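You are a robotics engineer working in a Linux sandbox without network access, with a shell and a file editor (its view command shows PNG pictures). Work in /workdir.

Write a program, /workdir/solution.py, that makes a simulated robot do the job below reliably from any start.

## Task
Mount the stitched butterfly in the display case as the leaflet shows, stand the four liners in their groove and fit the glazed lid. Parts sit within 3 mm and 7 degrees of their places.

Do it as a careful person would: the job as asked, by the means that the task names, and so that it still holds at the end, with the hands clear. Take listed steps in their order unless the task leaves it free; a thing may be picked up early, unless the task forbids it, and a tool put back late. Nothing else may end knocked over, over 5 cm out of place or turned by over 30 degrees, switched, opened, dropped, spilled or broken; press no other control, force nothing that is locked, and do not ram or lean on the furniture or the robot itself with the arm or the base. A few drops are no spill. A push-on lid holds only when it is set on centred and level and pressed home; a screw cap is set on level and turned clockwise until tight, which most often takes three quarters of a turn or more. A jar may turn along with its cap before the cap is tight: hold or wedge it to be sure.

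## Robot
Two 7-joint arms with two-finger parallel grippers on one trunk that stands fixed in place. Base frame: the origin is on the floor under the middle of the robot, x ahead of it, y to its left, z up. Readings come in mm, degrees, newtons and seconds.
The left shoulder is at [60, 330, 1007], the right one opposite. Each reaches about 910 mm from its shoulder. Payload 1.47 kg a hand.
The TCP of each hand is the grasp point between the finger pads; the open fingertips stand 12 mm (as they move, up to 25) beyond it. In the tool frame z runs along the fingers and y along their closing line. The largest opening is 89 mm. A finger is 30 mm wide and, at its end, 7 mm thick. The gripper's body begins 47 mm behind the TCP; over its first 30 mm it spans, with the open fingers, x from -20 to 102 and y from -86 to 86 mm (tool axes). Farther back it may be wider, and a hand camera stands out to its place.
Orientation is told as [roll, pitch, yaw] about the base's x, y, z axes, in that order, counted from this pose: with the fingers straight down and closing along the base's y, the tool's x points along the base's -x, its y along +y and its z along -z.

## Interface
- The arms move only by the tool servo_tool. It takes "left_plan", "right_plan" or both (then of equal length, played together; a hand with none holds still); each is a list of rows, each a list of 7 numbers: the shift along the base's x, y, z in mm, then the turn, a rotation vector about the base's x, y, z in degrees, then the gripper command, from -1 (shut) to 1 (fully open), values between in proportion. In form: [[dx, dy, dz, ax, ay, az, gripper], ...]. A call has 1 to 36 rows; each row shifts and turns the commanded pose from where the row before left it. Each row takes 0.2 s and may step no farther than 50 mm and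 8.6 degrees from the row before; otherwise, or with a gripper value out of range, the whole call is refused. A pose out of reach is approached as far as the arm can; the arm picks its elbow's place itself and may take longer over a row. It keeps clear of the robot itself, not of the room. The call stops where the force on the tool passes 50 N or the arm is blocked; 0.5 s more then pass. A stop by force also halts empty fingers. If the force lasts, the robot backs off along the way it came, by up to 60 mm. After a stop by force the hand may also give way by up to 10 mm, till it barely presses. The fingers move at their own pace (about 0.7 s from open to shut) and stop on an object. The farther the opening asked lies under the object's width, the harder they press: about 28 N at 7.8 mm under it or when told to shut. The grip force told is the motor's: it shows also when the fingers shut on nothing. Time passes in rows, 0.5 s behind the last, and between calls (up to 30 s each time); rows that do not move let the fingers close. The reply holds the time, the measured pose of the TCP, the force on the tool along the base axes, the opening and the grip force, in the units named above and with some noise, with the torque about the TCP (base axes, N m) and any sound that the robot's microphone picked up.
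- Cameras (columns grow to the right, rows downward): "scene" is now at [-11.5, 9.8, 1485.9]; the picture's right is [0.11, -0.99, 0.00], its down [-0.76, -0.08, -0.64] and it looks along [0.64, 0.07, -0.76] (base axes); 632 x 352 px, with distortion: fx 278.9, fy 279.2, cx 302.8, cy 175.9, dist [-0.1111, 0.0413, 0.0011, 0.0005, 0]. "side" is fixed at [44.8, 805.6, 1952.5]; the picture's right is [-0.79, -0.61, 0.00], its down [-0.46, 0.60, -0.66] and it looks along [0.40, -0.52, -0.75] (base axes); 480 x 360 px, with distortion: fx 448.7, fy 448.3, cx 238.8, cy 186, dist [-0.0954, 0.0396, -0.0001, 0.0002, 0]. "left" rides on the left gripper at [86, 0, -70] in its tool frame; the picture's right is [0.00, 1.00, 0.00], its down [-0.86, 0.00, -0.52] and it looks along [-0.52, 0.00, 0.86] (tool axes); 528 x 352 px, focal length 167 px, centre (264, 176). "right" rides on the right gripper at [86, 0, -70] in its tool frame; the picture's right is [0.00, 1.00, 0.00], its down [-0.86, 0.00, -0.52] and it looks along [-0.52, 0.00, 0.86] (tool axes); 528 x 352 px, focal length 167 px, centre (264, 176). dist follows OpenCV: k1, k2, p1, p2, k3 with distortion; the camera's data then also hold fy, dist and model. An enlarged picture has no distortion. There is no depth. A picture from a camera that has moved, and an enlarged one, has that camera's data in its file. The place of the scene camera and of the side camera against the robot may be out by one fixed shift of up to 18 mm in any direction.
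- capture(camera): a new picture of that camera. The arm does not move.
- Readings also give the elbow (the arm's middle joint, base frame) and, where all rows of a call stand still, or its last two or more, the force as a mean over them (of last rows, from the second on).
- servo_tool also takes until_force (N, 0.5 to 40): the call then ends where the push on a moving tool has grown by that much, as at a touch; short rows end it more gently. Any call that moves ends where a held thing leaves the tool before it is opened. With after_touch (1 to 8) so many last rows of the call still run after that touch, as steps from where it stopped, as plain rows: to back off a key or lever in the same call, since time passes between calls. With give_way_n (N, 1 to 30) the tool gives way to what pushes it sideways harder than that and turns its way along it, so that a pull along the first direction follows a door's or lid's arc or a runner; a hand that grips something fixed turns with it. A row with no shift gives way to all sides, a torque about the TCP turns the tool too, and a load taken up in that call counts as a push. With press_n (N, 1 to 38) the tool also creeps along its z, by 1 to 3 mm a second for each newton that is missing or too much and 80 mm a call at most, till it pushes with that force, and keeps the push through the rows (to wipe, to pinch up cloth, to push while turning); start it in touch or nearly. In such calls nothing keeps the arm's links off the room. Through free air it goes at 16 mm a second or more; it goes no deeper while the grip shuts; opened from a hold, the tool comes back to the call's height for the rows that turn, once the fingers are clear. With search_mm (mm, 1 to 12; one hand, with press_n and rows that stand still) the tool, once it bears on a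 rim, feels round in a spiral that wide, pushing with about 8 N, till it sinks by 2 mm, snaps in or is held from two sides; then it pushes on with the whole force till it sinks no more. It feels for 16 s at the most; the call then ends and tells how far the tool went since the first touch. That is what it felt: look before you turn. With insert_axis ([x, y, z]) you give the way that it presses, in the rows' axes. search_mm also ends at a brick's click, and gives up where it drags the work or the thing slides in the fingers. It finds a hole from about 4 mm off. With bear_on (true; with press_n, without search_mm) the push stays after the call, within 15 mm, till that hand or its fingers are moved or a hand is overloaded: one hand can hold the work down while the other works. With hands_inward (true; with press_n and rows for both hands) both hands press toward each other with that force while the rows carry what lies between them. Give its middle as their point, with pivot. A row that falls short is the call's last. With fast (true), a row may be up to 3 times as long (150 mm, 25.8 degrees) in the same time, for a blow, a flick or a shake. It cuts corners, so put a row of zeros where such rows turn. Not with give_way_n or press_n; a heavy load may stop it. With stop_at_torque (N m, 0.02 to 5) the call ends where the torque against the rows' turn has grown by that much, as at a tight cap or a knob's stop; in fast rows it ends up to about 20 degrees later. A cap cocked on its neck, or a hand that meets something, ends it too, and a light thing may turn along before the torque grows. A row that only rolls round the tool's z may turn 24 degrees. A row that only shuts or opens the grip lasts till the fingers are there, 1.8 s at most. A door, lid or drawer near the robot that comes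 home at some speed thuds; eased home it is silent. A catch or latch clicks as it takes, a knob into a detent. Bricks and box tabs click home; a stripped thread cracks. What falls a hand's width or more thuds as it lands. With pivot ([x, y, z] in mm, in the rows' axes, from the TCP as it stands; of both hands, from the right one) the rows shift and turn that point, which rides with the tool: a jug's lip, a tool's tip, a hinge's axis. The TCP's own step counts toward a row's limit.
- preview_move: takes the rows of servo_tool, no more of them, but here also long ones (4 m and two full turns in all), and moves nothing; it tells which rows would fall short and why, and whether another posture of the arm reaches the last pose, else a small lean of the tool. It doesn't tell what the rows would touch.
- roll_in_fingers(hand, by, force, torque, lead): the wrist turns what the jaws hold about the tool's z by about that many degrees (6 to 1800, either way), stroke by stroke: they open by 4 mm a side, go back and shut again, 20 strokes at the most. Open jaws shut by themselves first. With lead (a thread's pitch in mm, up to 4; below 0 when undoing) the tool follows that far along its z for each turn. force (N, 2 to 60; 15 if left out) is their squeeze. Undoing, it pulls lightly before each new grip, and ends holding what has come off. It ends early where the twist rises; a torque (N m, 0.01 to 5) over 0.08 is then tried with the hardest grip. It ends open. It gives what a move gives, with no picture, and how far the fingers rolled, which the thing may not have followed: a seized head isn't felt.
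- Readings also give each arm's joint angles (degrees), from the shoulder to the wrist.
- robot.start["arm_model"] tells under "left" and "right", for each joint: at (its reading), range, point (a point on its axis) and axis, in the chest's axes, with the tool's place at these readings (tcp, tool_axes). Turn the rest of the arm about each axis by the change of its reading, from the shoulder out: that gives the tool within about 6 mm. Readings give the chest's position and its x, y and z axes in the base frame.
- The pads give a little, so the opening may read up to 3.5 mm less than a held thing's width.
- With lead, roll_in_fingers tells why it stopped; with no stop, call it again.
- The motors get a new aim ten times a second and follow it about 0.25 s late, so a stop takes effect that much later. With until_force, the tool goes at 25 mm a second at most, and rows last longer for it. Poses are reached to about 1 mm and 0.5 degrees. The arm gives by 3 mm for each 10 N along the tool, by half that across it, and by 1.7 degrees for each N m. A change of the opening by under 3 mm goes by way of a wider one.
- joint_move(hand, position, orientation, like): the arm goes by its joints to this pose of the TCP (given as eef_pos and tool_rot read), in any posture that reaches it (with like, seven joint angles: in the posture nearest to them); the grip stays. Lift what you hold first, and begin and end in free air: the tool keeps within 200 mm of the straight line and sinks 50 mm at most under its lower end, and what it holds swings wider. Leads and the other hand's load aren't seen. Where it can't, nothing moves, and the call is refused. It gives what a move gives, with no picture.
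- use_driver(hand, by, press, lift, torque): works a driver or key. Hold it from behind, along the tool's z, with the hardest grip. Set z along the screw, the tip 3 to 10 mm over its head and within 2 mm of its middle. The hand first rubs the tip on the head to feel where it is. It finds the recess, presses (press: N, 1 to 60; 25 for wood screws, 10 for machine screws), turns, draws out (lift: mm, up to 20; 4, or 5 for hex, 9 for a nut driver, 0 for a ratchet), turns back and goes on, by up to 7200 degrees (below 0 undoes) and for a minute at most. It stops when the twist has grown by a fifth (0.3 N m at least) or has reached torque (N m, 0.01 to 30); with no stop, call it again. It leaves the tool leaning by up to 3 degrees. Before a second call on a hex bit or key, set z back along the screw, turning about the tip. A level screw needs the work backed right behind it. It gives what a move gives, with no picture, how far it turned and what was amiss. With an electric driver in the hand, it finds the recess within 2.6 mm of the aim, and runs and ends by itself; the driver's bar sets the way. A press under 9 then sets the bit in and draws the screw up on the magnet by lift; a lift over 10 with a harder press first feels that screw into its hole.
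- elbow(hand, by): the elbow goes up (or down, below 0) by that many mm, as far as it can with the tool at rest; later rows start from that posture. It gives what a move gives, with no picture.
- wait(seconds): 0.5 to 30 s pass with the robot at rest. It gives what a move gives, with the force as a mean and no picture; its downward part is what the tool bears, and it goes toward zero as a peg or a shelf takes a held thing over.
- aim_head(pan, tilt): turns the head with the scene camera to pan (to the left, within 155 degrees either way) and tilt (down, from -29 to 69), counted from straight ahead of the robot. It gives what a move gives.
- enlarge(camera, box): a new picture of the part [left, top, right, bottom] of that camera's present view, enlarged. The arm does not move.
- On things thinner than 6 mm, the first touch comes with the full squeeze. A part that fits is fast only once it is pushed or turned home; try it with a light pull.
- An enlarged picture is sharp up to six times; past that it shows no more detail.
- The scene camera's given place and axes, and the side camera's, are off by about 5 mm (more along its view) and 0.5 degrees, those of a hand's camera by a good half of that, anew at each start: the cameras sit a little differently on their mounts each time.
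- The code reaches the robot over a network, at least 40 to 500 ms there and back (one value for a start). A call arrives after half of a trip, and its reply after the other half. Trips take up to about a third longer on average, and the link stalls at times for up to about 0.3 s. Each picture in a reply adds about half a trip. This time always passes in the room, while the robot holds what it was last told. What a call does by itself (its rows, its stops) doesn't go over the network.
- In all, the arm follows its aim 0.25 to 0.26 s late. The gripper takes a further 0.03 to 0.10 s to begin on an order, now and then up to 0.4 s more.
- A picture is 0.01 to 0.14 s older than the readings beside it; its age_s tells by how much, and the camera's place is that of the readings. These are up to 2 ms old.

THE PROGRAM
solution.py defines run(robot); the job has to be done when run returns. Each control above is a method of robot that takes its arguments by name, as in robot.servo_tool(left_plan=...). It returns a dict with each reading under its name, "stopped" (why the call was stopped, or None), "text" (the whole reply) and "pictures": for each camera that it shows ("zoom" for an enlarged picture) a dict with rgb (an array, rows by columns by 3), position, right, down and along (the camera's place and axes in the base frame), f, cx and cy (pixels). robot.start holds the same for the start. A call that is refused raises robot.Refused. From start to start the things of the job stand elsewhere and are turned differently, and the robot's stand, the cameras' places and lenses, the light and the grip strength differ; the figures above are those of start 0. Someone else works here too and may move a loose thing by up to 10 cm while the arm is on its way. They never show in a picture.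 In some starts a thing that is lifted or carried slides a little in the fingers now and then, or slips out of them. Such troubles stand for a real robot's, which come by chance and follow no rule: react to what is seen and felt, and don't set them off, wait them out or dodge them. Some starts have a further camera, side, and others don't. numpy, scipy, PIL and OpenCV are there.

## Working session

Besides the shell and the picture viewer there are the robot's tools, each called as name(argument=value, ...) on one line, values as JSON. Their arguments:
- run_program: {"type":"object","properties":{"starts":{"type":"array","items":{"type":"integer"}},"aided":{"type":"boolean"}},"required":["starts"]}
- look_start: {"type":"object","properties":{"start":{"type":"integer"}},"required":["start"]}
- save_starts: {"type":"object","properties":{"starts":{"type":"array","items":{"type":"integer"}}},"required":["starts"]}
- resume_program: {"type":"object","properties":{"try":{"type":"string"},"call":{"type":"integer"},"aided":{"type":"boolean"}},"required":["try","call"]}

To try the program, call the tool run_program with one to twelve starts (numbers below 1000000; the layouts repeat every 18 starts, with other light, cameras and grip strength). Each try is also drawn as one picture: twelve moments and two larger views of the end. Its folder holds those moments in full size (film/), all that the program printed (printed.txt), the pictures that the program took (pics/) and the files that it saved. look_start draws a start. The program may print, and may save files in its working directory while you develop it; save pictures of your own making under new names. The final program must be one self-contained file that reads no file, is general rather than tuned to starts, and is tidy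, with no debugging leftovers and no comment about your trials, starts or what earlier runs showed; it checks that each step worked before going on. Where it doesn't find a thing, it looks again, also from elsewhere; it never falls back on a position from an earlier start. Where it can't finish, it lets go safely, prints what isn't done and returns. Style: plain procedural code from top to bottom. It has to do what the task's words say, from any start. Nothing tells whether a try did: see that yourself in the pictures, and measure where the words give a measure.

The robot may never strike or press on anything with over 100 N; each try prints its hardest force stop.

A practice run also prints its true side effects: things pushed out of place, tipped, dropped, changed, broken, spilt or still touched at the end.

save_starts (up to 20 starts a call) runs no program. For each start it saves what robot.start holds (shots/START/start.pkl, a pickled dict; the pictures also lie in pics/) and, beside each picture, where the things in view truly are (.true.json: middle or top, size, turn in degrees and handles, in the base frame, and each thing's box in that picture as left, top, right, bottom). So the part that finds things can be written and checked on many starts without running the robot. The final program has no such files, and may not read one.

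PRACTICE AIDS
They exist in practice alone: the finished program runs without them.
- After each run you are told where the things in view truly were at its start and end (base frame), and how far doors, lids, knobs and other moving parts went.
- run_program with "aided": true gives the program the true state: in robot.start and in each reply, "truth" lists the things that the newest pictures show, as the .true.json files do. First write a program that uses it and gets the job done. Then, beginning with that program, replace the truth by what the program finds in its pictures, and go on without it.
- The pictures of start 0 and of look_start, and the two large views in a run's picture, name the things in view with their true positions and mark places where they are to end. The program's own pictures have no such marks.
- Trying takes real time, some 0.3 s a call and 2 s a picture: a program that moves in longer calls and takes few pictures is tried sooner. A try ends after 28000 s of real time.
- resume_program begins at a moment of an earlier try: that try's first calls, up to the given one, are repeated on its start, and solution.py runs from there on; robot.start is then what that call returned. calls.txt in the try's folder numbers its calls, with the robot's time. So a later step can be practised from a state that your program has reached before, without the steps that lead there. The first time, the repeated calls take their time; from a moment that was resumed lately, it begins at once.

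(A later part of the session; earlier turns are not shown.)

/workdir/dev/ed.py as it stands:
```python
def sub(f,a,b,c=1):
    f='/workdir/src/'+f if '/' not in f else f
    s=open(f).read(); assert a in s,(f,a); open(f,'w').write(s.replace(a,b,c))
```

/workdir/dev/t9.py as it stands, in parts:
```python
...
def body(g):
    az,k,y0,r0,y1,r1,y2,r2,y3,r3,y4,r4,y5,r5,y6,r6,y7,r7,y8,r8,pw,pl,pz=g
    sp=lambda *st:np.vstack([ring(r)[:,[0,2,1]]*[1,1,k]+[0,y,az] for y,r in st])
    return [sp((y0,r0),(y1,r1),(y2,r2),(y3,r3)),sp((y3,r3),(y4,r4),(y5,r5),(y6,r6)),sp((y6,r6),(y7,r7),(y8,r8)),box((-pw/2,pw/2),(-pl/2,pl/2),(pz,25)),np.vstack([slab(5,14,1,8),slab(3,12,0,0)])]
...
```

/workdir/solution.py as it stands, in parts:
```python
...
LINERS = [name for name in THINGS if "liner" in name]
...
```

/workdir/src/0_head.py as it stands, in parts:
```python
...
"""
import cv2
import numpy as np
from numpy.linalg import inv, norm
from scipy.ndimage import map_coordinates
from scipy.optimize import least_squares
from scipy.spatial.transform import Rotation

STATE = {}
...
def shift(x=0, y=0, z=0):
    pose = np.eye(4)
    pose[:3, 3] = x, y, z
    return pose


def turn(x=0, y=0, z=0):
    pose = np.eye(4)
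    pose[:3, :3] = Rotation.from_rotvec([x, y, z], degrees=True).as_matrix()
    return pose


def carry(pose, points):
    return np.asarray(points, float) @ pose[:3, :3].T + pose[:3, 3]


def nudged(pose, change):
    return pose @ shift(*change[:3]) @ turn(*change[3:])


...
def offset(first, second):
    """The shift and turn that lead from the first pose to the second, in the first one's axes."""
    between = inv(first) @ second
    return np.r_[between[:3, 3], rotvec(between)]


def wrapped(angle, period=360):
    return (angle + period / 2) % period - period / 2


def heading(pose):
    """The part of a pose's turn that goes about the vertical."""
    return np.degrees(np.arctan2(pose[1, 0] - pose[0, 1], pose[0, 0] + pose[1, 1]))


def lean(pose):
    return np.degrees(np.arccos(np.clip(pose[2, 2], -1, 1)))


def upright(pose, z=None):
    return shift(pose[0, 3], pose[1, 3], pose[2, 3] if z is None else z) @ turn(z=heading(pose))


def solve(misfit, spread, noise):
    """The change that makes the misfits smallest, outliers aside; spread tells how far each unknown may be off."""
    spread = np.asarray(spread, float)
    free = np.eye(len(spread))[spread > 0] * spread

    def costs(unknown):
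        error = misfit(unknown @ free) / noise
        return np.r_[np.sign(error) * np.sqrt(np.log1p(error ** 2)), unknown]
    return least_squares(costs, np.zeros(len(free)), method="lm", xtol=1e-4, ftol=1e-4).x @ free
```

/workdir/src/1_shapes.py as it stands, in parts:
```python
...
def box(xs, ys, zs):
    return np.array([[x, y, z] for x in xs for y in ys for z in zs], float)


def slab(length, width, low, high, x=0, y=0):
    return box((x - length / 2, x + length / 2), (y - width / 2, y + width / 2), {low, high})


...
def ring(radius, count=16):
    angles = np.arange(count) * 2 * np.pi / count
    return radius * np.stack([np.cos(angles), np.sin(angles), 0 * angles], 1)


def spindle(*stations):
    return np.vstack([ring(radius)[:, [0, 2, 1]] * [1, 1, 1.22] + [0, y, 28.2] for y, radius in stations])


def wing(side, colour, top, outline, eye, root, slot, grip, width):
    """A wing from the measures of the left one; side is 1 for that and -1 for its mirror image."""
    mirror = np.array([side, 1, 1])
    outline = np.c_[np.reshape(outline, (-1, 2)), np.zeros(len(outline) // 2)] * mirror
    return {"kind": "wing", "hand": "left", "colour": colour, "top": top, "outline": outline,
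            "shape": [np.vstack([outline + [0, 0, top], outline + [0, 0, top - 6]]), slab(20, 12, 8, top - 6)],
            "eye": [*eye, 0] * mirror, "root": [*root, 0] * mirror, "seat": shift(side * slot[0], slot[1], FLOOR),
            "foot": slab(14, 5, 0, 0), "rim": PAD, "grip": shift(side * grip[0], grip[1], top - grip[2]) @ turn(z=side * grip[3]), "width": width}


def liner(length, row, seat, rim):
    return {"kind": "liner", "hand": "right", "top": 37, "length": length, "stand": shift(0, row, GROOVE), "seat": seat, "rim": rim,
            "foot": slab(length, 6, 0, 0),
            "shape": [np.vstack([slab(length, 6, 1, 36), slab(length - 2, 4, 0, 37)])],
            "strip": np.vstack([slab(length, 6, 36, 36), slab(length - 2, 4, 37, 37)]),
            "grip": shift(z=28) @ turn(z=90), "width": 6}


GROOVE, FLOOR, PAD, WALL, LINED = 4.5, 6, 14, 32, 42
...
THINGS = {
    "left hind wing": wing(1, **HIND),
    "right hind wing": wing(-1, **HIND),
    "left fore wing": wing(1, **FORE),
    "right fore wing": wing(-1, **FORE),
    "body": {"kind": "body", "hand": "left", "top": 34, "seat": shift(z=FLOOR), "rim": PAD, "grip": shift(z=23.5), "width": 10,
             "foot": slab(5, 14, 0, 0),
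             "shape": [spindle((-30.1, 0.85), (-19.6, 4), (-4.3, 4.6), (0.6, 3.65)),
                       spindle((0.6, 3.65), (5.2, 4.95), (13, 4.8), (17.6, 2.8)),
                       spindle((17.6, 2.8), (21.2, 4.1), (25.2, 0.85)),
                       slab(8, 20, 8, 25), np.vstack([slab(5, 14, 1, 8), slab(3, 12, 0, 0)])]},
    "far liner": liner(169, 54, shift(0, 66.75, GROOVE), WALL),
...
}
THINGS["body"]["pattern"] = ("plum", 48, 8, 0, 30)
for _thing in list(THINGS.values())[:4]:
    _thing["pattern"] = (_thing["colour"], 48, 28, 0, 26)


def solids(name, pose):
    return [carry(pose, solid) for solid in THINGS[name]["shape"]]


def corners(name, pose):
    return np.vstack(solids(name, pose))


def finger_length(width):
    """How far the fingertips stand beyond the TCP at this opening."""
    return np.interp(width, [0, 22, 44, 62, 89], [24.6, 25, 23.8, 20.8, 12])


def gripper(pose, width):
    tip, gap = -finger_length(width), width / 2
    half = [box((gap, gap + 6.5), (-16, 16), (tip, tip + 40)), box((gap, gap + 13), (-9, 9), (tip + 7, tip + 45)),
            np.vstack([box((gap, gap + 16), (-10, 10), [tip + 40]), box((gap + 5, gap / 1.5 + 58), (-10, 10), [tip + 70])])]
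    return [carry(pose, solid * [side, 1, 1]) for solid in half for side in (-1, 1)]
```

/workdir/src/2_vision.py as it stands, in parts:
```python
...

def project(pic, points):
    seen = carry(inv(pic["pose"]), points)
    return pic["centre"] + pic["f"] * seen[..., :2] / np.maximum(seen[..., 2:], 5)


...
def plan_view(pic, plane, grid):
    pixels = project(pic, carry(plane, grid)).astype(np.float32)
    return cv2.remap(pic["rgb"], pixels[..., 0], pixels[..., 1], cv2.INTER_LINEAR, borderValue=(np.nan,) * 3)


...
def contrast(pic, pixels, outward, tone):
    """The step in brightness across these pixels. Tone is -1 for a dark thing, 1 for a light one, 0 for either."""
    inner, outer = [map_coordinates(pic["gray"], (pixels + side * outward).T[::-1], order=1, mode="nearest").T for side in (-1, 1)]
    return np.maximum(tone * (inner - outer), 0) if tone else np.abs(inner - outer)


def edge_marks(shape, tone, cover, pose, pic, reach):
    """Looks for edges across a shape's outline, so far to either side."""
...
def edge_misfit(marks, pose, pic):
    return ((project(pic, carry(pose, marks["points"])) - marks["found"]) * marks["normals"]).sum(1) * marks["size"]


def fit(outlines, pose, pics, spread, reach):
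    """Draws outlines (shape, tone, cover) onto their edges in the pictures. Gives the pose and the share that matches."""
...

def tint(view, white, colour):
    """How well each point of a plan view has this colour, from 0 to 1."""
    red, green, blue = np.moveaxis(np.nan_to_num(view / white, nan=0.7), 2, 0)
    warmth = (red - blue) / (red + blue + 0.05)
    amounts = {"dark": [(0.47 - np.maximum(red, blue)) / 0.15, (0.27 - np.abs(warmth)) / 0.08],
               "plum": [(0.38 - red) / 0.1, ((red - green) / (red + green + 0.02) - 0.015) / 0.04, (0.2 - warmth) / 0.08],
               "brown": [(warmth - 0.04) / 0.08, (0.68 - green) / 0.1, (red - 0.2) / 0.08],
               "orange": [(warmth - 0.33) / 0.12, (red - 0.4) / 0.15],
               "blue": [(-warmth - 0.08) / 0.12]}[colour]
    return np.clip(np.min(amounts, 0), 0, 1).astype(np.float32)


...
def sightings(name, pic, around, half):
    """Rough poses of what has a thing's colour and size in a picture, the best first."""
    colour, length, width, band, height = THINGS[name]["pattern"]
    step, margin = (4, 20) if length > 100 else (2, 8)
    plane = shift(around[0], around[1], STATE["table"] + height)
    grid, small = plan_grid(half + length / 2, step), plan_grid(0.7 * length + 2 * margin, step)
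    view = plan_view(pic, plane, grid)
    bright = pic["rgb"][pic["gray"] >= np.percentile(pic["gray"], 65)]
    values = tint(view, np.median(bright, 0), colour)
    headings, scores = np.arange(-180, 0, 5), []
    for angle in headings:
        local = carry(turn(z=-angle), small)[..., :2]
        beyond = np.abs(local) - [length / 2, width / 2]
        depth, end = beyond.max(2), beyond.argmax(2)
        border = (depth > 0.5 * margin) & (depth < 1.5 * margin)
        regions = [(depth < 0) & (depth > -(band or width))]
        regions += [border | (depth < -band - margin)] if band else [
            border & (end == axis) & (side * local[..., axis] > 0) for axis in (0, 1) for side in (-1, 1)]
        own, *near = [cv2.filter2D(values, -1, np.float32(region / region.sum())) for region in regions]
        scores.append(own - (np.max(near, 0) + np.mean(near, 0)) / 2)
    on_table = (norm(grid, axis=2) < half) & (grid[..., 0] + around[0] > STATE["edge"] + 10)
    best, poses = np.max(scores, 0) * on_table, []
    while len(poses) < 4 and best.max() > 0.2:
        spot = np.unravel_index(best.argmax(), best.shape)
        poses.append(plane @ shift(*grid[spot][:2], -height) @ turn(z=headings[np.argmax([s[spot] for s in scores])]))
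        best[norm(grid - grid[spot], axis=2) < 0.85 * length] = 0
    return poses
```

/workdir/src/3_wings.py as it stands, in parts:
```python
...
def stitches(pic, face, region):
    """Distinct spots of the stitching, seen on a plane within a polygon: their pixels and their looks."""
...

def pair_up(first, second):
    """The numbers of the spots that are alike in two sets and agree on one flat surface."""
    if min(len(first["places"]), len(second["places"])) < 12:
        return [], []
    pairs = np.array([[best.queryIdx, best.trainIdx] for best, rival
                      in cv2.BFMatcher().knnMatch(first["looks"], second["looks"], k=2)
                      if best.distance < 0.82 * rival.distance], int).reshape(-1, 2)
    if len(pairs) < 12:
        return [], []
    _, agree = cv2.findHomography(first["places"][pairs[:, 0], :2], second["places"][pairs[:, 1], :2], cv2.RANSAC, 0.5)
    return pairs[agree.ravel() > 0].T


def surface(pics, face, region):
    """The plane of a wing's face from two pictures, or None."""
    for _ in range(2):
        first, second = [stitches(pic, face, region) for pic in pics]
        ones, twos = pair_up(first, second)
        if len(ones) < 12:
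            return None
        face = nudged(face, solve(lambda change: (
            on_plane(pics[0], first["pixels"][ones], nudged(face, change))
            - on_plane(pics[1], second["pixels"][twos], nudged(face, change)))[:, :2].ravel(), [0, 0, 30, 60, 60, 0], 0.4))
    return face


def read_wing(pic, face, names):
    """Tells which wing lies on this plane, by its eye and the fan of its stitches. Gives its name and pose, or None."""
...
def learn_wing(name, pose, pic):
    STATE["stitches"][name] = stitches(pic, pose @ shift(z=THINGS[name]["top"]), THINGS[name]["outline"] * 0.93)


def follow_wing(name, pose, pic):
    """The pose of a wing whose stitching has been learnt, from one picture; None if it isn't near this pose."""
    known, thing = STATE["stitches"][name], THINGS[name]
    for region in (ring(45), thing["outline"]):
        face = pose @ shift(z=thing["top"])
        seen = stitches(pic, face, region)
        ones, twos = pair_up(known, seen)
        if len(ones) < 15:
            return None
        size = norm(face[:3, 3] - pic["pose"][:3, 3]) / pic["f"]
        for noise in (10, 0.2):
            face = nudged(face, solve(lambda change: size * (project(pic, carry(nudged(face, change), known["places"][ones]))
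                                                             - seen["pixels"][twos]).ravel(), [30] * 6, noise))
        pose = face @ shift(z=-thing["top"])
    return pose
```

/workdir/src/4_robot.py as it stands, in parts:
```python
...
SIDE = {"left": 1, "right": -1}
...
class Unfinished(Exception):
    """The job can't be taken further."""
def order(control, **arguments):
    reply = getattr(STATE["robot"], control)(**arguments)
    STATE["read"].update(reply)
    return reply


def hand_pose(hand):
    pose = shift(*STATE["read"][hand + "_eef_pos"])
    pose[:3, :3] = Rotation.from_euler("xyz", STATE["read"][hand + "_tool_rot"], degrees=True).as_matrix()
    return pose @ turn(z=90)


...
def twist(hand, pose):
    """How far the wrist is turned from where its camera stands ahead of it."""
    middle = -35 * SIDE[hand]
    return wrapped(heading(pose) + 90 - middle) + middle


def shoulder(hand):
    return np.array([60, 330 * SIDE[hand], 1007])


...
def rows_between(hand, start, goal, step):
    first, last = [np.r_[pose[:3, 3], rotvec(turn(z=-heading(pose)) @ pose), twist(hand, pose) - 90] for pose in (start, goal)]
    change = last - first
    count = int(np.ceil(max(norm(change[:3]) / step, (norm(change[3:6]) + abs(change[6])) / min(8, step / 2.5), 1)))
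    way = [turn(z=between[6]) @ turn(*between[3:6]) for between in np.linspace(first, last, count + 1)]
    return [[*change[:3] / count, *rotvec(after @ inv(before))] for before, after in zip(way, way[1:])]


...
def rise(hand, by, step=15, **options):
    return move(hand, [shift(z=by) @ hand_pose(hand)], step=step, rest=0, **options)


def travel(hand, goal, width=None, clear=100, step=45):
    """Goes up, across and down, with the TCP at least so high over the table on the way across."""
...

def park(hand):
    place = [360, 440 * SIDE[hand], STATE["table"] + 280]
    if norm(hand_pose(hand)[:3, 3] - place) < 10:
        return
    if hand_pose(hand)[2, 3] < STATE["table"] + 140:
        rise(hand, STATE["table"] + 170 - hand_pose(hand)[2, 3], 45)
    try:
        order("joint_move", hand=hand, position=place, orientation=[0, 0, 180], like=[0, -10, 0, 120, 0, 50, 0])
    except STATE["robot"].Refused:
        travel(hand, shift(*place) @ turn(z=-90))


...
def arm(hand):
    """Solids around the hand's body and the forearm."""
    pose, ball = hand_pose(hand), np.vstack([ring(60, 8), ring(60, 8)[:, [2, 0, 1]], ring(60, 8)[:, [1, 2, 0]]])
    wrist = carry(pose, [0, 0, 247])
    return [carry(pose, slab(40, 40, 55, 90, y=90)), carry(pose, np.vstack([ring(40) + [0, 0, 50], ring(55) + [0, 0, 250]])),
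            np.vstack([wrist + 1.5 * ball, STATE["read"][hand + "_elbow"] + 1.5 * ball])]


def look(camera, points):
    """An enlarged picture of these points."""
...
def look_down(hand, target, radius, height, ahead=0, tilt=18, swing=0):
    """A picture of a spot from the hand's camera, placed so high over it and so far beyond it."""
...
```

```bash
cd /workdir; cp -r src src_v1; export PYTHONPATH=/workdir/dev; python3 - <<'EOF'
from ed import sub
# ---- head
sub('0_head.py','import cv2\n','from itertools import combinations, product\n\nimport cv2\n')
sub('0_head.py','from scipy.optimize import least_squares\n','from scipy.optimize import least_squares, nnls\nfrom scipy.spatial import ConvexHull\n')
sub('0_head.py','''def solve(misfit''','''def gap(first, second):
    """The distance between two convex solids."""
    spans = (first[:, None] - second).reshape(-1, 3)
    return nnls(np.vstack([spans.T, np.full(len(spans), 1e4)]), np.array([0, 0, 0, 1e4]), maxiter=1000)[1]


def crowding(firsts, seconds, margin):
    """By how much, in sum, solids of two lists come nearer to each other than the margin."""
    bounds = [np.array([[solid.min(0), solid.max(0)] for solid in group]) for group in (firsts, seconds)]
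    apart = np.maximum(bounds[0][:, None, 0] - bounds[1][:, 1], bounds[1][:, 0] - bounds[0][:, None, 1]).max(2)
    return sum(max(0, margin - gap(firsts[one], seconds[two])) for one, two in np.argwhere(apart < margin))


def solve(misfit''')
# ---- shapes
sub('1_shapes.py','[1, 1, 1.22] + [0, y, 28.2]','[1, 1, 1.2] + [0, y, 28]')
sub('1_shapes.py','slab(20, 12, 8, top - 6)],','slab(20, 12, 8, top - 6), slab(14, 5, 0, 8)],')
sub('1_shapes.py','''"foot": slab(14, 5, 0, 0), "rim": PAD, "grip": shift(side * grip[0], grip[1], top - grip[2]) @ turn(z=side * grip[3]), "width": width}''',
'''"foot": slab(14, 5, 0, 0), "rim": PAD, "heel": (shift(z=6) @ turn(z=90) @ turn(x=180), 5), "width": width,
            "grip": shift(side * grip[0], grip[1], top - grip[2]) @ turn(z=side * grip[3])}''')
sub('1_shapes.py','''"grip": shift(z=28) @ turn(z=90), "width": 6}''','''"heel": (shift(z=12) @ turn(z=90) @ turn(x=180), 6), "grip": shift(z=28) @ turn(z=90), "width": 6}''')
sub('1_shapes.py','''"foot": slab(5, 14, 0, 0),
''','''"foot": slab(5, 14, 0, 0), "heel": (shift(z=16) @ turn(x=180), 8),
''')
sub('1_shapes.py','slab(8, 20, 8, 25), np.vstack([slab(5, 14, 1, 8), slab(3, 12, 0, 0)])]','slab(7.9, 19.8, 7.9, 26), np.vstack([slab(5, 13.6, 1, 7.9), slab(3, 11.6, 0, 0)])]')
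open('/workdir/src/1_shapes.py','a').write('''

def housing(pose):
    """Solids around a hand's camera and its body."""
    return [carry(pose, slab(40, 40, 55, 90, y=90)), carry(pose, np.vstack([ring(40, 8) + [0, 0, 50], ring(55, 8) + [0, 0, 250]]))]
''')
sub('4_robot.py','''    return [carry(pose, slab(40, 40, 55, 90, y=90)), carry(pose, np.vstack([ring(40) + [0, 0, 50], ring(55) + [0, 0, 250]])),
            np.vstack([wrist + 1.5 * ball, STATE["read"][hand + "_elbow"] + 1.5 * ball])]''','''    return housing(pose) + [np.vstack([wrist + 1.5 * ball, STATE["read"][hand + "_elbow"] + 1.5 * ball])]''')
sub('4_robot.py','''    change = last - first
    count''','''    if abs(last[6] - first[6]) > 345:
        last[6] = first[6] + wrapped(last[6] - first[6])
    change = last - first
    count''')
sub('4_robot.py','''def park(hand):
    place = [360, 440 * SIDE[hand], STATE["table"] + 280]
    if norm(hand_pose(hand)[:3, 3] - place) < 10:
        return
    if hand_pose(hand)[2, 3] < STATE["table"] + 140:
        rise(hand, STATE["table"] + 170 - hand_pose(hand)[2, 3], 45)
    try:
        order("joint_move", hand=hand, position=place, orientation=[0, 0, 180], like=[0, -10, 0, 120, 0, 50, 0])
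    except STATE["robot"].Refused:
        travel(hand, shift(*place) @ turn(z=-90))
''','''def fly(hand, goal):
    """Swings the arm through free air to a pose, in a natural posture. Tells whether it got there."""
    if hand_pose(hand)[2, 3] < STATE["table"] + 140:
        rise(hand, STATE["table"] + 170 - hand_pose(hand)[2, 3], 30)
    angles = Rotation.from_matrix((goal @ turn(z=-90))[:3, :3]).as_euler("xyz", degrees=True)
    try:
        order("joint_move", hand=hand, position=goal[:3, 3].tolist(), orientation=angles.tolist(), like=[0, -10, 0, 120, 0, 50, 0])
    except STATE["robot"].Refused:
        return False
    return norm(offset(hand_pose(hand), goal)) < 8


def park(hand):
    place = shift(360, 440 * SIDE[hand], STATE["table"] + 280) @ turn(z=-90)
    if norm(offset(hand_pose(hand), place)) > 10 and not fly(hand, place):
        travel(hand, place)
''')
# ---- wings
s=open('/workdir/src/3_wings.py').read()
a=s.index('def pair_up'); b=s.index('def surface')
s=s[:a]+'''def pair_up(first, second):
    """The numbers of the spots that are alike in two sets and agree on one flat surface."""
    if min(len(first["places"]), len(second["places"])) < 12:
        return [], []
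    pairs = np.array([[best.queryIdx, best.trainIdx] for best, rival
                      in cv2.BFMatcher().knnMatch(first["looks"], second["looks"], k=2)
                      if best.distance < 0.82 * rival.distance], int).reshape(-1, 2)
    pairs = pairs[np.unique(second["places"][pairs[:, 1]].round(1), axis=0, return_index=True)[1]]
    if len(pairs) < 12:
        return [], []
    _, agree = cv2.findHomography(first["places"][pairs[:, 0], :2], second["places"][pairs[:, 1], :2], cv2.RANSAC, 0.5)
    return pairs[agree.ravel() > 0].T


'''+s[b:]
a=s.index('def follow_wing')
s=s[:a]+'''def follow_wing(name, pose, pics):
    """The pose of a wing whose stitching has been learnt; None if no picture shows it near this pose."""
    known, thing = STATE["stitches"][name], THINGS[name]
    face = pose @ shift(z=thing["top"])
    for region in (ring(45), thing["outline"]):
        matches = []
        for pic in pics:
            seen = stitches(pic, face, region)
            ones, twos = pair_up(known, seen)
            if len(ones) >= 12:
                matches.append((known["places"][ones], seen["pixels"][twos], pic))
        if not matches:
            return None
        places, pixels, pic = max(matches, key=lambda match: len(match[0]))
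        _, spin, place = cv2.solvePnP(places, (pixels - pic["centre"]) / pic["f"], np.eye(3), None, flags=cv2.SOLVEPNP_IPPE)
        if not np.isfinite([spin, place]).all():
            return None
        face = pic["pose"] @ shift(*place.ravel()) @ turn(*np.degrees(spin.ravel()))
        for noise in (2, 0.2):
            face = nudged(face, solve(lambda change: np.concatenate(
                [(project(pic, carry(nudged(face, change), places)) - pixels).ravel() * norm(place) / pic["f"]
                 for places, pixels, pic in matches]), [30] * 6, noise))
    return face @ shift(z=-thing["top"])


def match_wing(name, spot, pic):
    """The pose of a learnt wing that lies at any slant near a spot, or None."""
    facing = shift(*spot - pic["pose"][:3, 3]) @ pic["pose"] @ turn(x=180)
    for slant, count in ((0, 1), (45, 4), (65, 7)):
        for angle in np.arange(count) * 180 / count:
            pose = follow_wing(name, facing @ turn(z=angle) @ turn(x=slant) @ shift(z=-THINGS[name]["top"]), [pic])
            if pose is not None:
                return pose
    return None


# ---------------------------------------------------------------- liners that lie loose

def straight_edges(first, second):
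    """The ends of the long straight edges just over the table that two pictures may have in common."""
    sights = []
    for pic in (first, second):
        lines = cv2.createLineSegmentDetector(quant=1).detect(np.uint8(pic["gray"]))[0]
        ends = np.zeros((0, 2, 2)) if lines is None else lines.reshape(-1, 2, 2)
        ends = (ends[norm(ends[:, 0] - ends[:, 1], axis=1) > 55] - pic["centre"]) / pic["f"]
        sights.append(np.dstack([ends, np.ones((len(ends), 2))]) @ pic["pose"][:3, :3].T)
    start, base = first["pose"][:3, 3], second["pose"][:3, 3] - first["pose"][:3, 3]
    for one, two in product(*sights):
        here = start + one * (base @ np.cross(*two) / (one @ np.cross(*two)))[:, None]
        there = start + base - two * (base @ np.cross(*one) / (two @ np.cross(*one)))[:, None]
        ends = np.vstack([here, there])
        ends = ends[np.argsort(ends @ (here[1] - here[0]))]
        overlap = norm(here[1] - here[0]) + norm(there[1] - there[0]) - norm(ends[3] - ends[0])
        if np.abs(ends[:, 2] - STATE["table"] - 38).max() < 42 and overlap > 20:
            yield ends[[0, 3]]


def likeness(name, poses, pic):
    """How much a picture looks like a liner at each of these poses: edges along its outline, and pale within."""
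    half = THINGS[name]["length"] / 2
    lines = np.array([np.linspace([-0.9 * half, y, z], [0.9 * half, y, z], 9)
                      for y, z in ((-3, 1), (3, 1), (-3, 36), (3, 36), (0, 9), (0, 18), (0, 28))]
                     + [np.linspace([x, y, 4], [x, y, 33], 9) for x in (-half, half) for y in (-3, 3)])
    pixels = project(pic, np.einsum("nij,lkj->nlki", poses[:, :3, :3], lines) + poses[:, None, None, :3, 3])
    along = pixels[:, :, -1:] - pixels[:, :, :1]
    across = along[..., ::-1] * [1, -1] / norm(along, axis=-1, keepdims=True)
    steps = np.minimum(contrast(pic, pixels, 2 * across, 0) / 14, 1).mean(2)
    sides = np.take_along_axis(steps, np.argsort((pixels[:, :4, 4] * across[:, :1, 0]).sum(2))[:, [0, 3]], 1)
    pale = map_coordinates(pic["pale"], pixels[:, 4:7].T[::-1], order=1).mean((0, 1))
    return pale * (sides.sum(1) + (steps[:, 7:9].max(1) + steps[:, 9:].max(1)) / 2) / 3


def liner_guesses(name, pics):
    """Poses of a liner that has one of the straight edges in these pictures, with their likeness, the best first."""
    pics = [{**pic, "pale": tint(pic["rgb"], pic, "pale")} for pic in shaded(pics, [0, 0, 1])]
    rolls = np.array([turn(x=roll) @ shift(0, y, -36) for roll in range(0, 360, 10) for y in (-3, 3)])
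    guesses = []
    for first, last in [edge for pair in combinations(pics, 2) for edge in straight_edges(*pair)]:
        x, y, z = last - first
        spare = (THINGS[name]["length"] - norm(last - first)) / 2
        edge = shift(*(first + last) / 2) @ turn(z=np.degrees(np.arctan2(y, x))) @ turn(y=-np.degrees(np.arctan2(z, np.hypot(x, y))))
        poses = np.concatenate([edge @ shift(slide) @ rolls for slide in (-spare, 0, spare)])
        poses = poses[(poses @ [0, 0, 18.5, 1])[:, 2] > STATE["table"]]
        if spare > -3 and len(poses):
            shares = np.mean([likeness(name, poses, pic) for pic in pics], 0)
            guesses.append((poses[shares.argmax()], shares.max()))
    return sorted(guesses, key=lambda guess: -guess[1])
'''
open('/workdir/src/3_wings.py','w').write(s)
# ---- vision
sub('2_vision.py','''def project(pic''','''def shaded(pics, weights):
    """The pictures, with their brightness mixed from red, green and blue in this way."""
    return [{**pic, "gray": pic["rgb"] @ np.float32(weights)} for pic in pics]


def without(pics, covered):
    """The pictures, with what these solids cover left out of any fit."""
    return [{**pic, "blockers": pic["blockers"] + covered} for pic in pics]


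def project(pic''')
sub('2_vision.py','''def tint(view, white, colour):
    """How well each point of a plan view has this colour, from 0 to 1."""
''','''def tint(view, pic, colour):
    """How well each point in a view of a picture has this colour, from 0 to 1."""
    white = np.median(pic["rgb"][pic["gray"] >= np.percentile(pic["gray"], 65)], 0)
''')
sub('2_vision.py','''               "orange":''','''               "pale": [(green - 0.33) / 0.1, (0.27 - np.abs(warmth)) / 0.05],
               "orange":''')
sub('2_vision.py','''    view = plan_view(pic, plane, grid)
    bright = pic["rgb"][pic["gray"] >= np.percentile(pic["gray"], 65)]
    values = tint(view, np.median(bright, 0), colour)
''','''    values = tint(plan_view(pic, plane, grid), pic, colour)
''')
EOF
cat > /workdir/src/5_find.py <<'EOF'


# ---------------------------------------------------------------- finding things

FLAT = [10, 10, 0, 0, 0, 8]


def stored_liners():
    return [name for name in LINERS if name not in STATE["at"]]


def outlines(name):
    """What shows of a thing as it now is: shapes with their tones and the solids that cover them."""
    shape = THINGS[name]["shape"]
    if name == "case":
        return [(shape, -1, [solid for part in STATE["mounted"] for solid in solids(part, THINGS[part]["seat"])])]
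    if name == "block":
        return [(shape, -1, [carry(THINGS[part]["stand"], slab(THINGS[part]["length"], 12, 0, 38)) for part in stored_liners()])]
    if name == "body":
        return [(shape[:4], -1, shape[4:]), (shape[4:], 0, shape[:4])]
    return [(shape, 0 if name in LINERS else -1, [])]


def follow(name, pose, pics, spread, reach=4):
    """A thing's exact pose from pictures that show it near this pose, or None."""
    if name in WINGS:
        return follow_wing(name, pose, pics)
    pose, share = fit(outlines(name), pose, shaded(pics, [1, 0, 0]) if name == "body" else pics, spread, reach)
    return pose if share > (0.42 if name == "case" else 0.52) else None


def follow_liner(name, pose, pic):
    """The exact pose of a liner that stands level in line with the hand's camera, or None."""
    slides = np.arange(-10, 10, 0.1)
    end = np.sign(carry(inv(pose), pic["pose"][:3, 3])[0]) * THINGS[name]["length"] / 2
    upper, lower = [project(pic, carry(pose, [[[end + slide, y, z] for y in (-1.5, 0, 1.5)] for slide in slides])) for z in (36, 1)]
    edges = [upper, np.where(lower[..., 1:] < upper[..., 1:], lower, upper)]
    steps = sum(np.sqrt(contrast(pic, pixels, np.array([0, -1.2]), 1).mean(1)) for pixels in edges)
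    pose, share = fit([([THINGS[name]["strip"]], 1, [])], pose @ shift(slides[steps.argmax()]), [pic], [0, 1, 0, 0, 0, 0.3], 2.5)
    return pose if share > 0.5 and steps.max() > 5 else None


def survey():
    """A picture of the whole work place, with the arms out of the way."""
    for hand in SIDE:
        park(hand)
    STATE["survey"] = look("scene", box((380, 850), (-600, 600), [STATE["table"]]))


def rough_places(name, expected):
    """Where a large thing may be: where it was last seen, else what looks like it in a survey."""
    if name in STATE["at"]:
        yield STATE["at"][name]
    for attempt in range(2):
        if attempt or name in STATE["at"]:
            survey()
        found = sightings(name, STATE["survey"], (620, 0), 620)
        yield from sorted(found[:3], key=lambda pose: norm(pose[:2, 3] - expected[:2]))


def is_other(name, pose):
    """Tells whether a pose is just where another thing of the same colour is known to be."""
    return any(norm(middle(other, STATE["at"][other]) - middle(name, pose)) < 15 for other in STATE["at"]
               if other != name and THINGS[other].get("pattern", "-")[0] == THINGS[name]["pattern"][0])


def find_large(name, hand, expected):
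    """Finds the case, the lid, the board or the liner block on the table."""
    for guess in rough_places(name, expected):
        pic = look_down(hand, carry(guess, [0, 0, 20]), 170, 250, -20)
        for rough in sightings(name, pic, guess[:3, 3], 130)[:2]:
            spread = FLAT if hand in STATE["calibrated"] else [10, 10, 3, 0, 0, 8]
            pose, share = max((fit(outlines(name), rough @ turn(z=angle), [pic], spread, 16)
                               for angle in ((0, 180) if name == "case" and name not in STATE["at"] else (0,))),
                              key=lambda result: result[1])
            if share > 0.68 and abs(pose[2, 3] - STATE["table"]) < 15 and not is_other(name, pose):
                STATE["at"][name] = pose
                return pose
    raise Unfinished("the " + name + " isn't to be seen")


def sight_in(camera, name, pics, spread):
    """Works out how a camera really sits, from its pictures of one thing. Tells whether they agree."""
    pose, mount = upright(STATE["at"][name], STATE["table"]), STATE["mount"][camera]

    def placed(change):
        return [{**pic, "pose": nudged(pic["given"], mount + change)} for pic in pics]

    for reach in (10, 6, 4, 2.5, 1.5, 1, 1):
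        marks = [edge_marks(*outlines(name)[0], pose, pic, reach) for pic in placed(0)]
        change = solve(lambda change: np.concatenate([edge_misfit(m, nudged(pose, change[6:]), pic) for m, pic
                                                      in zip(marks, placed(change[:6]))]), [5] * 3 + [0.5] * 3 + spread, reach / 5)
        mount, pose = mount + change[:6], nudged(pose, change[6:])
    if min(fit(outlines(name), pose, [pic], [0.01] * 6, 1)[1] for pic in placed(0)) < 0.55:
        return False
    STATE["mount"][camera], STATE["at"][name] = mount, pose
    STATE["calibrated"].append(camera)
    return True


def calibrate(hand, name):
    """Looks at a thing from several sides to learn how the hand's camera sits."""
    for _ in range(3):
        spot = carry(STATE["at"][name], [0, 0, PAD])
        views = ((140, 250, 20, 10, 60), (110, 150, 30, 0, 0), (130, 190, 0, 12, -60), (130, 170, -70, 40, -120))
        pics = [look_down(hand, spot, *view, swing * SIDE[hand]) for *view, swing in views]
        if sight_in(hand, name, pics, [5, 5, 0, 0, 0, 3]):
            return
        find_large(name, hand, spot)
    raise Unfinished("the " + hand + " camera's pictures don't agree")


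def calibrate_head():
    for _ in range(3):
        park("left")
        case = STATE["at"]["case"]
        pic = look("scene", case[:3, 3] + ring(170))
        for rough in sightings("case", pic, case[:3, 3], 50)[:1]:
            STATE["mount"]["scene"] = offset(pic["given"], shift(*case[:2, 3] - rough[:2, 3]) @ pic["pose"])
            if sight_in("scene", "case", [pic], [0] * 6):
                return
        STATE["mount"]["scene"] = np.zeros(6)
        find_large("case", "left", case[:3, 3])
    raise Unfinished("the head camera doesn't show the case")


def two_views(hand, target):
    swing = np.degrees(np.arctan2(*(target - shoulder(hand))[1::-1]))
    return [look_down(hand, target, 52, 160, ahead, tilt, swing) for ahead, tilt in ((-10, 14), (75, 4))]


def identify_wing(names, guess):
    """Takes a close look at what may be one of these wings and learns its stitching. Gives its name and pose, or None."""
    face = guess @ shift(z=THINGS[names[0]]["top"] + 3)
    pics = two_views("left", face[:3, 3])
    face = surface(pics, face, ring(22))
    found = read_wing(pics[0], face, names) if face is not None else None
    if found:
        learn_wing(*found, pics[0])
    return found


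def recognise_wing(name, guess):
    """Looks from all sides at what may be a learnt wing. Gives its name and pose, or None."""
    spot = carry(guess, [0, 0, 22])
    pics = [look_down("left", spot, 50, 140, 110, 0, swing) for swing in (90, 0, -90, -180)]
    for pic in pics:
        pose = match_wing(name, spot, pic)
        pose = pose if pose is None else follow_wing(name, pose, pics)
        if pose is not None:
            return name, pose
    return None


def raised(pose, height, pic):
    """A pose moved along its line of sight to this height over the table."""
    sight = pose[:3, 3] - pic["pose"][:3, 3]
    return shift(*sight * (STATE["table"] + height - pose[2, 3]) / sight[2]) @ pose


def best_fit(results):
    return max(results, key=lambda result: result[1])


def identify_body(guess, wide):
    """Takes a close look at what may be the body, standing or lying. Gives its name and pose, or None."""
    axis = guess @ shift(z=THINGS["body"]["pattern"][4])
    pics = shaded(two_views("left", raised(axis, 22, wide)[:3, 3]), [1, 0, 0])
    spindle_only = [(THINGS["body"]["shape"][:3], -1, [])]
    pose, _ = best_fit(fit(spindle_only, raised(axis, height, wide) @ turn(z=angle) @ shift(0, 2.5, -28), pics, [5, 5, 5, 8, 0, 8], 10)
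                       for angle in (90, -90) for height in (6, 20, 34))
    pose, share = best_fit(fit(outlines("body"), pose @ shift(z=28) @ turn(y=roll) @ shift(z=-28), pics, [2, 2, 2, 3, 8, 3], 2.5)
                           for roll in range(-120, 121, 15))
    if lean(pose) < 6:
        pose, share = fit(outlines("body"), upright(pose @ shift(z=28)) @ shift(z=-28), pics, [5, 5, 6, 0, 0, 10], 2.5)
    return ("body", pose) if share > 0.6 else None


def search_places(name):
    """Where to look for a part: where it was last, on its way from where it came, and around the case."""
    case, places = STATE["at"]["case"], []
    if name in STATE["at"]:
        last, first = STATE["at"][name][:3, 3], STATE["home"][name][:3, 3]
        places = [last + (first - last) * min(1, back / (norm(first - last) + 1)) for back in (50, 170)]
    places += [carry(case, [x, y, 0]) for x, y in ((-250, 0), (-130, -50), (-250, 120), (0, 0), (-380, -40), (150, 0))]
    return [np.r_[place[:2], STATE["table"] + 20] for place in places]


def find_part(names):
    """Looks from several places for one of these parts of the butterfly, and notes its pose."""
    refused = []
    for number, place in enumerate(search_places(names[0])):
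        pic = look_down("left", place, 190, 300, 0)
        for guess in sorted(sightings(names[0], pic, place, 200)[:3], key=lambda pose: norm(pose[:3, 3] - place)):
            if is_other(names[0], guess) or sum(norm(guess[:3, 3] - spot) < 15 for spot in refused) > 1:
                continue
            found = (identify_body(guess, pic) if names == ["body"] else recognise_wing(names[0], guess)
                     if names[0] in STATE["stitches"] else identify_wing(names, guess))
            if found:
                STATE["at"][found[0]] = found[1]
                STATE["home"].setdefault(*found)
                return
            refused.append(guess[:3, 3])
    raise Unfinished("the " + names[0] + " isn't to be seen")


def known_liners(but):
    """The solids of the liners that stand in the block or in the case."""
    poses = {name: STATE["at"]["block"] @ THINGS[name]["stand"] for name in stored_liners()}
    poses.update({name: STATE["at"]["case"] @ THINGS[name]["seat"] for name in LINERS if name in STATE["mounted"]})
    return [corners(name, pose) for name, pose in poses.items() if name != but]


def three_views(place, radius):
    hand = "left" if place[1] > 60 else "right"
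    return [look_down(hand, place, radius, 220, *view) for view in ((-30, 20, 0), (70, 4, 0), (70, 4, -70 * SIDE[hand]))]


def find_loose_liner(name):
    length, others = THINGS[name]["length"], known_liners(name)
    for place in search_places(name):
        pics, results, tried = three_views(place, 145), [], []
        for pose, score in liner_guesses(name, pics):
            centre = middle(name, pose)
            if len(tried) > 4 or score < 0.7:
                break
            if all(norm(centre - spot) > 6 for spot in tried) and all(gap(centre[None], other) > 4 for other in others):
                tried.append(centre)
                pose = pose @ shift(z=37) @ turn(x=180) if pose[2, 2] < 0 else pose
                upper = box((-length / 2, length / 2), [3 * np.sign(pose[2, 1])], (1, 36)) if lean(pose) > 50 else THINGS[name]["strip"]
                pose, share = fit([([slab(length, 6, 0.3, 36.7)], 0, []), ([upper], 0, [])], pose,
                                  shaded(pics, [-0.7, 0, 1.7]), [5] * 6, 2.5)
                results.append((pose, (share + score) / 2))
        if results and best_fit(results)[1] > 0.74:
            return best_fit(results)[0]
    raise Unfinished("the " + name + " isn't to be seen")


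def find_loose_lid():
    for place in search_places("lid"):
        pics = three_views(place, 180)
        results = [fit(outlines("lid"), raised(guess @ shift(z=16), height, pics[0]) @ shift(z=-16), pics, [10, 10, 10, 6, 6, 8], 16)
                   for guess in sightings("lid", pics[0], place, 150)[:2] + [upright(STATE["at"]["case"])] for height in (20, 35, 50)]
        results = [(pose, share) for pose, share in results if share > 0.55 and not is_other("lid", pose)]
        if results:
            return best_fit(results)[0]
    raise Unfinished("the lid isn't to be seen")


def find(name):
    """Notes where a part is now."""
    at = STATE["at"]
    if name in stored_liners():
        at[name] = STATE["home"][name] = find_large("block", "right", at["block"][:3, 3]) @ THINGS[name]["stand"]
    elif name in LINERS:
        at[name] = find_loose_liner(name)
    elif name == "lid" and name not in STATE["home"]:
        STATE["home"][name] = find_large("lid", "right", at["lid"][:3, 3])
    elif name == "lid":
        at[name] = find_loose_lid()
    else:
        find_part([name])
EOF
python3 - <<'EOF'
from ed import sub
sub('1_shapes.py','''THINGS["body"]["pattern"] = ("plum", 48, 8, 0, 30)
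for _thing in list(THINGS.values())[:4]:
    _thing["pattern"] = (_thing["colour"], 48, 28, 0, 26)
''','''WINGS, LINERS = [[name for name in THINGS if name.endswith(kind)] for kind in ("wing", "liner")]
''')
sub('1_shapes.py','"colour": colour, "top"','"pattern": (colour, 48, 28, 0, 26), "top"')
sub('1_shapes.py','"foot": slab(5, 14, 0, 0), "heel"','"pattern": ("plum", 48, 8, 0, 30), "foot": slab(5, 14, 0, 0), "heel"')
sub('1_shapes.py','''def finger_length''','''def middle(name, pose):
    points = corners(name, np.eye(4))
    return carry(pose, (points.min(0) + points.max(0)) / 2)


def finger_length''')
sub('4_robot.py','''    middle = -35 * SIDE[hand]
    return wrapped(heading(pose) + 90 - middle) + middle''','''    return wrapped(heading(pose) + 90 + 35 * SIDE[hand]) - 35 * SIDE[hand]''')
sub('1_shapes.py','''    tip, gap = -finger_length(width), width / 2
    half = [box((gap, gap + 6.5), (-16, 16), (tip, tip + 40)), box((gap, gap + 13), (-9, 9), (tip + 7, tip + 45)),
            np.vstack([box((gap, gap + 16), (-10, 10), [tip + 40]), box((gap + 5, gap / 1.5 + 58), (-10, 10), [tip + 70])])]
    return [carry(pose, solid * [side, 1, 1]) for solid in half for side in (-1, 1)]''','''    tip, pad = -finger_length(width), width / 2
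    half = [box((pad, pad + 6.5), (-16, 16), (tip, tip + 40)), box((pad, pad + 13), (-9, 9), (tip + 7, tip + 45)),
            np.vstack([box((pad, pad + 16), (-10, 10), [tip + 40]), box((pad + 5, pad / 1.5 + 58), (-10, 10), [tip + 70])])]
    return [carry(pose, solid * [side, 1, 1]) for solid in half for side in (-1, 1)]''')
EOF
```

```text
(no output)
```

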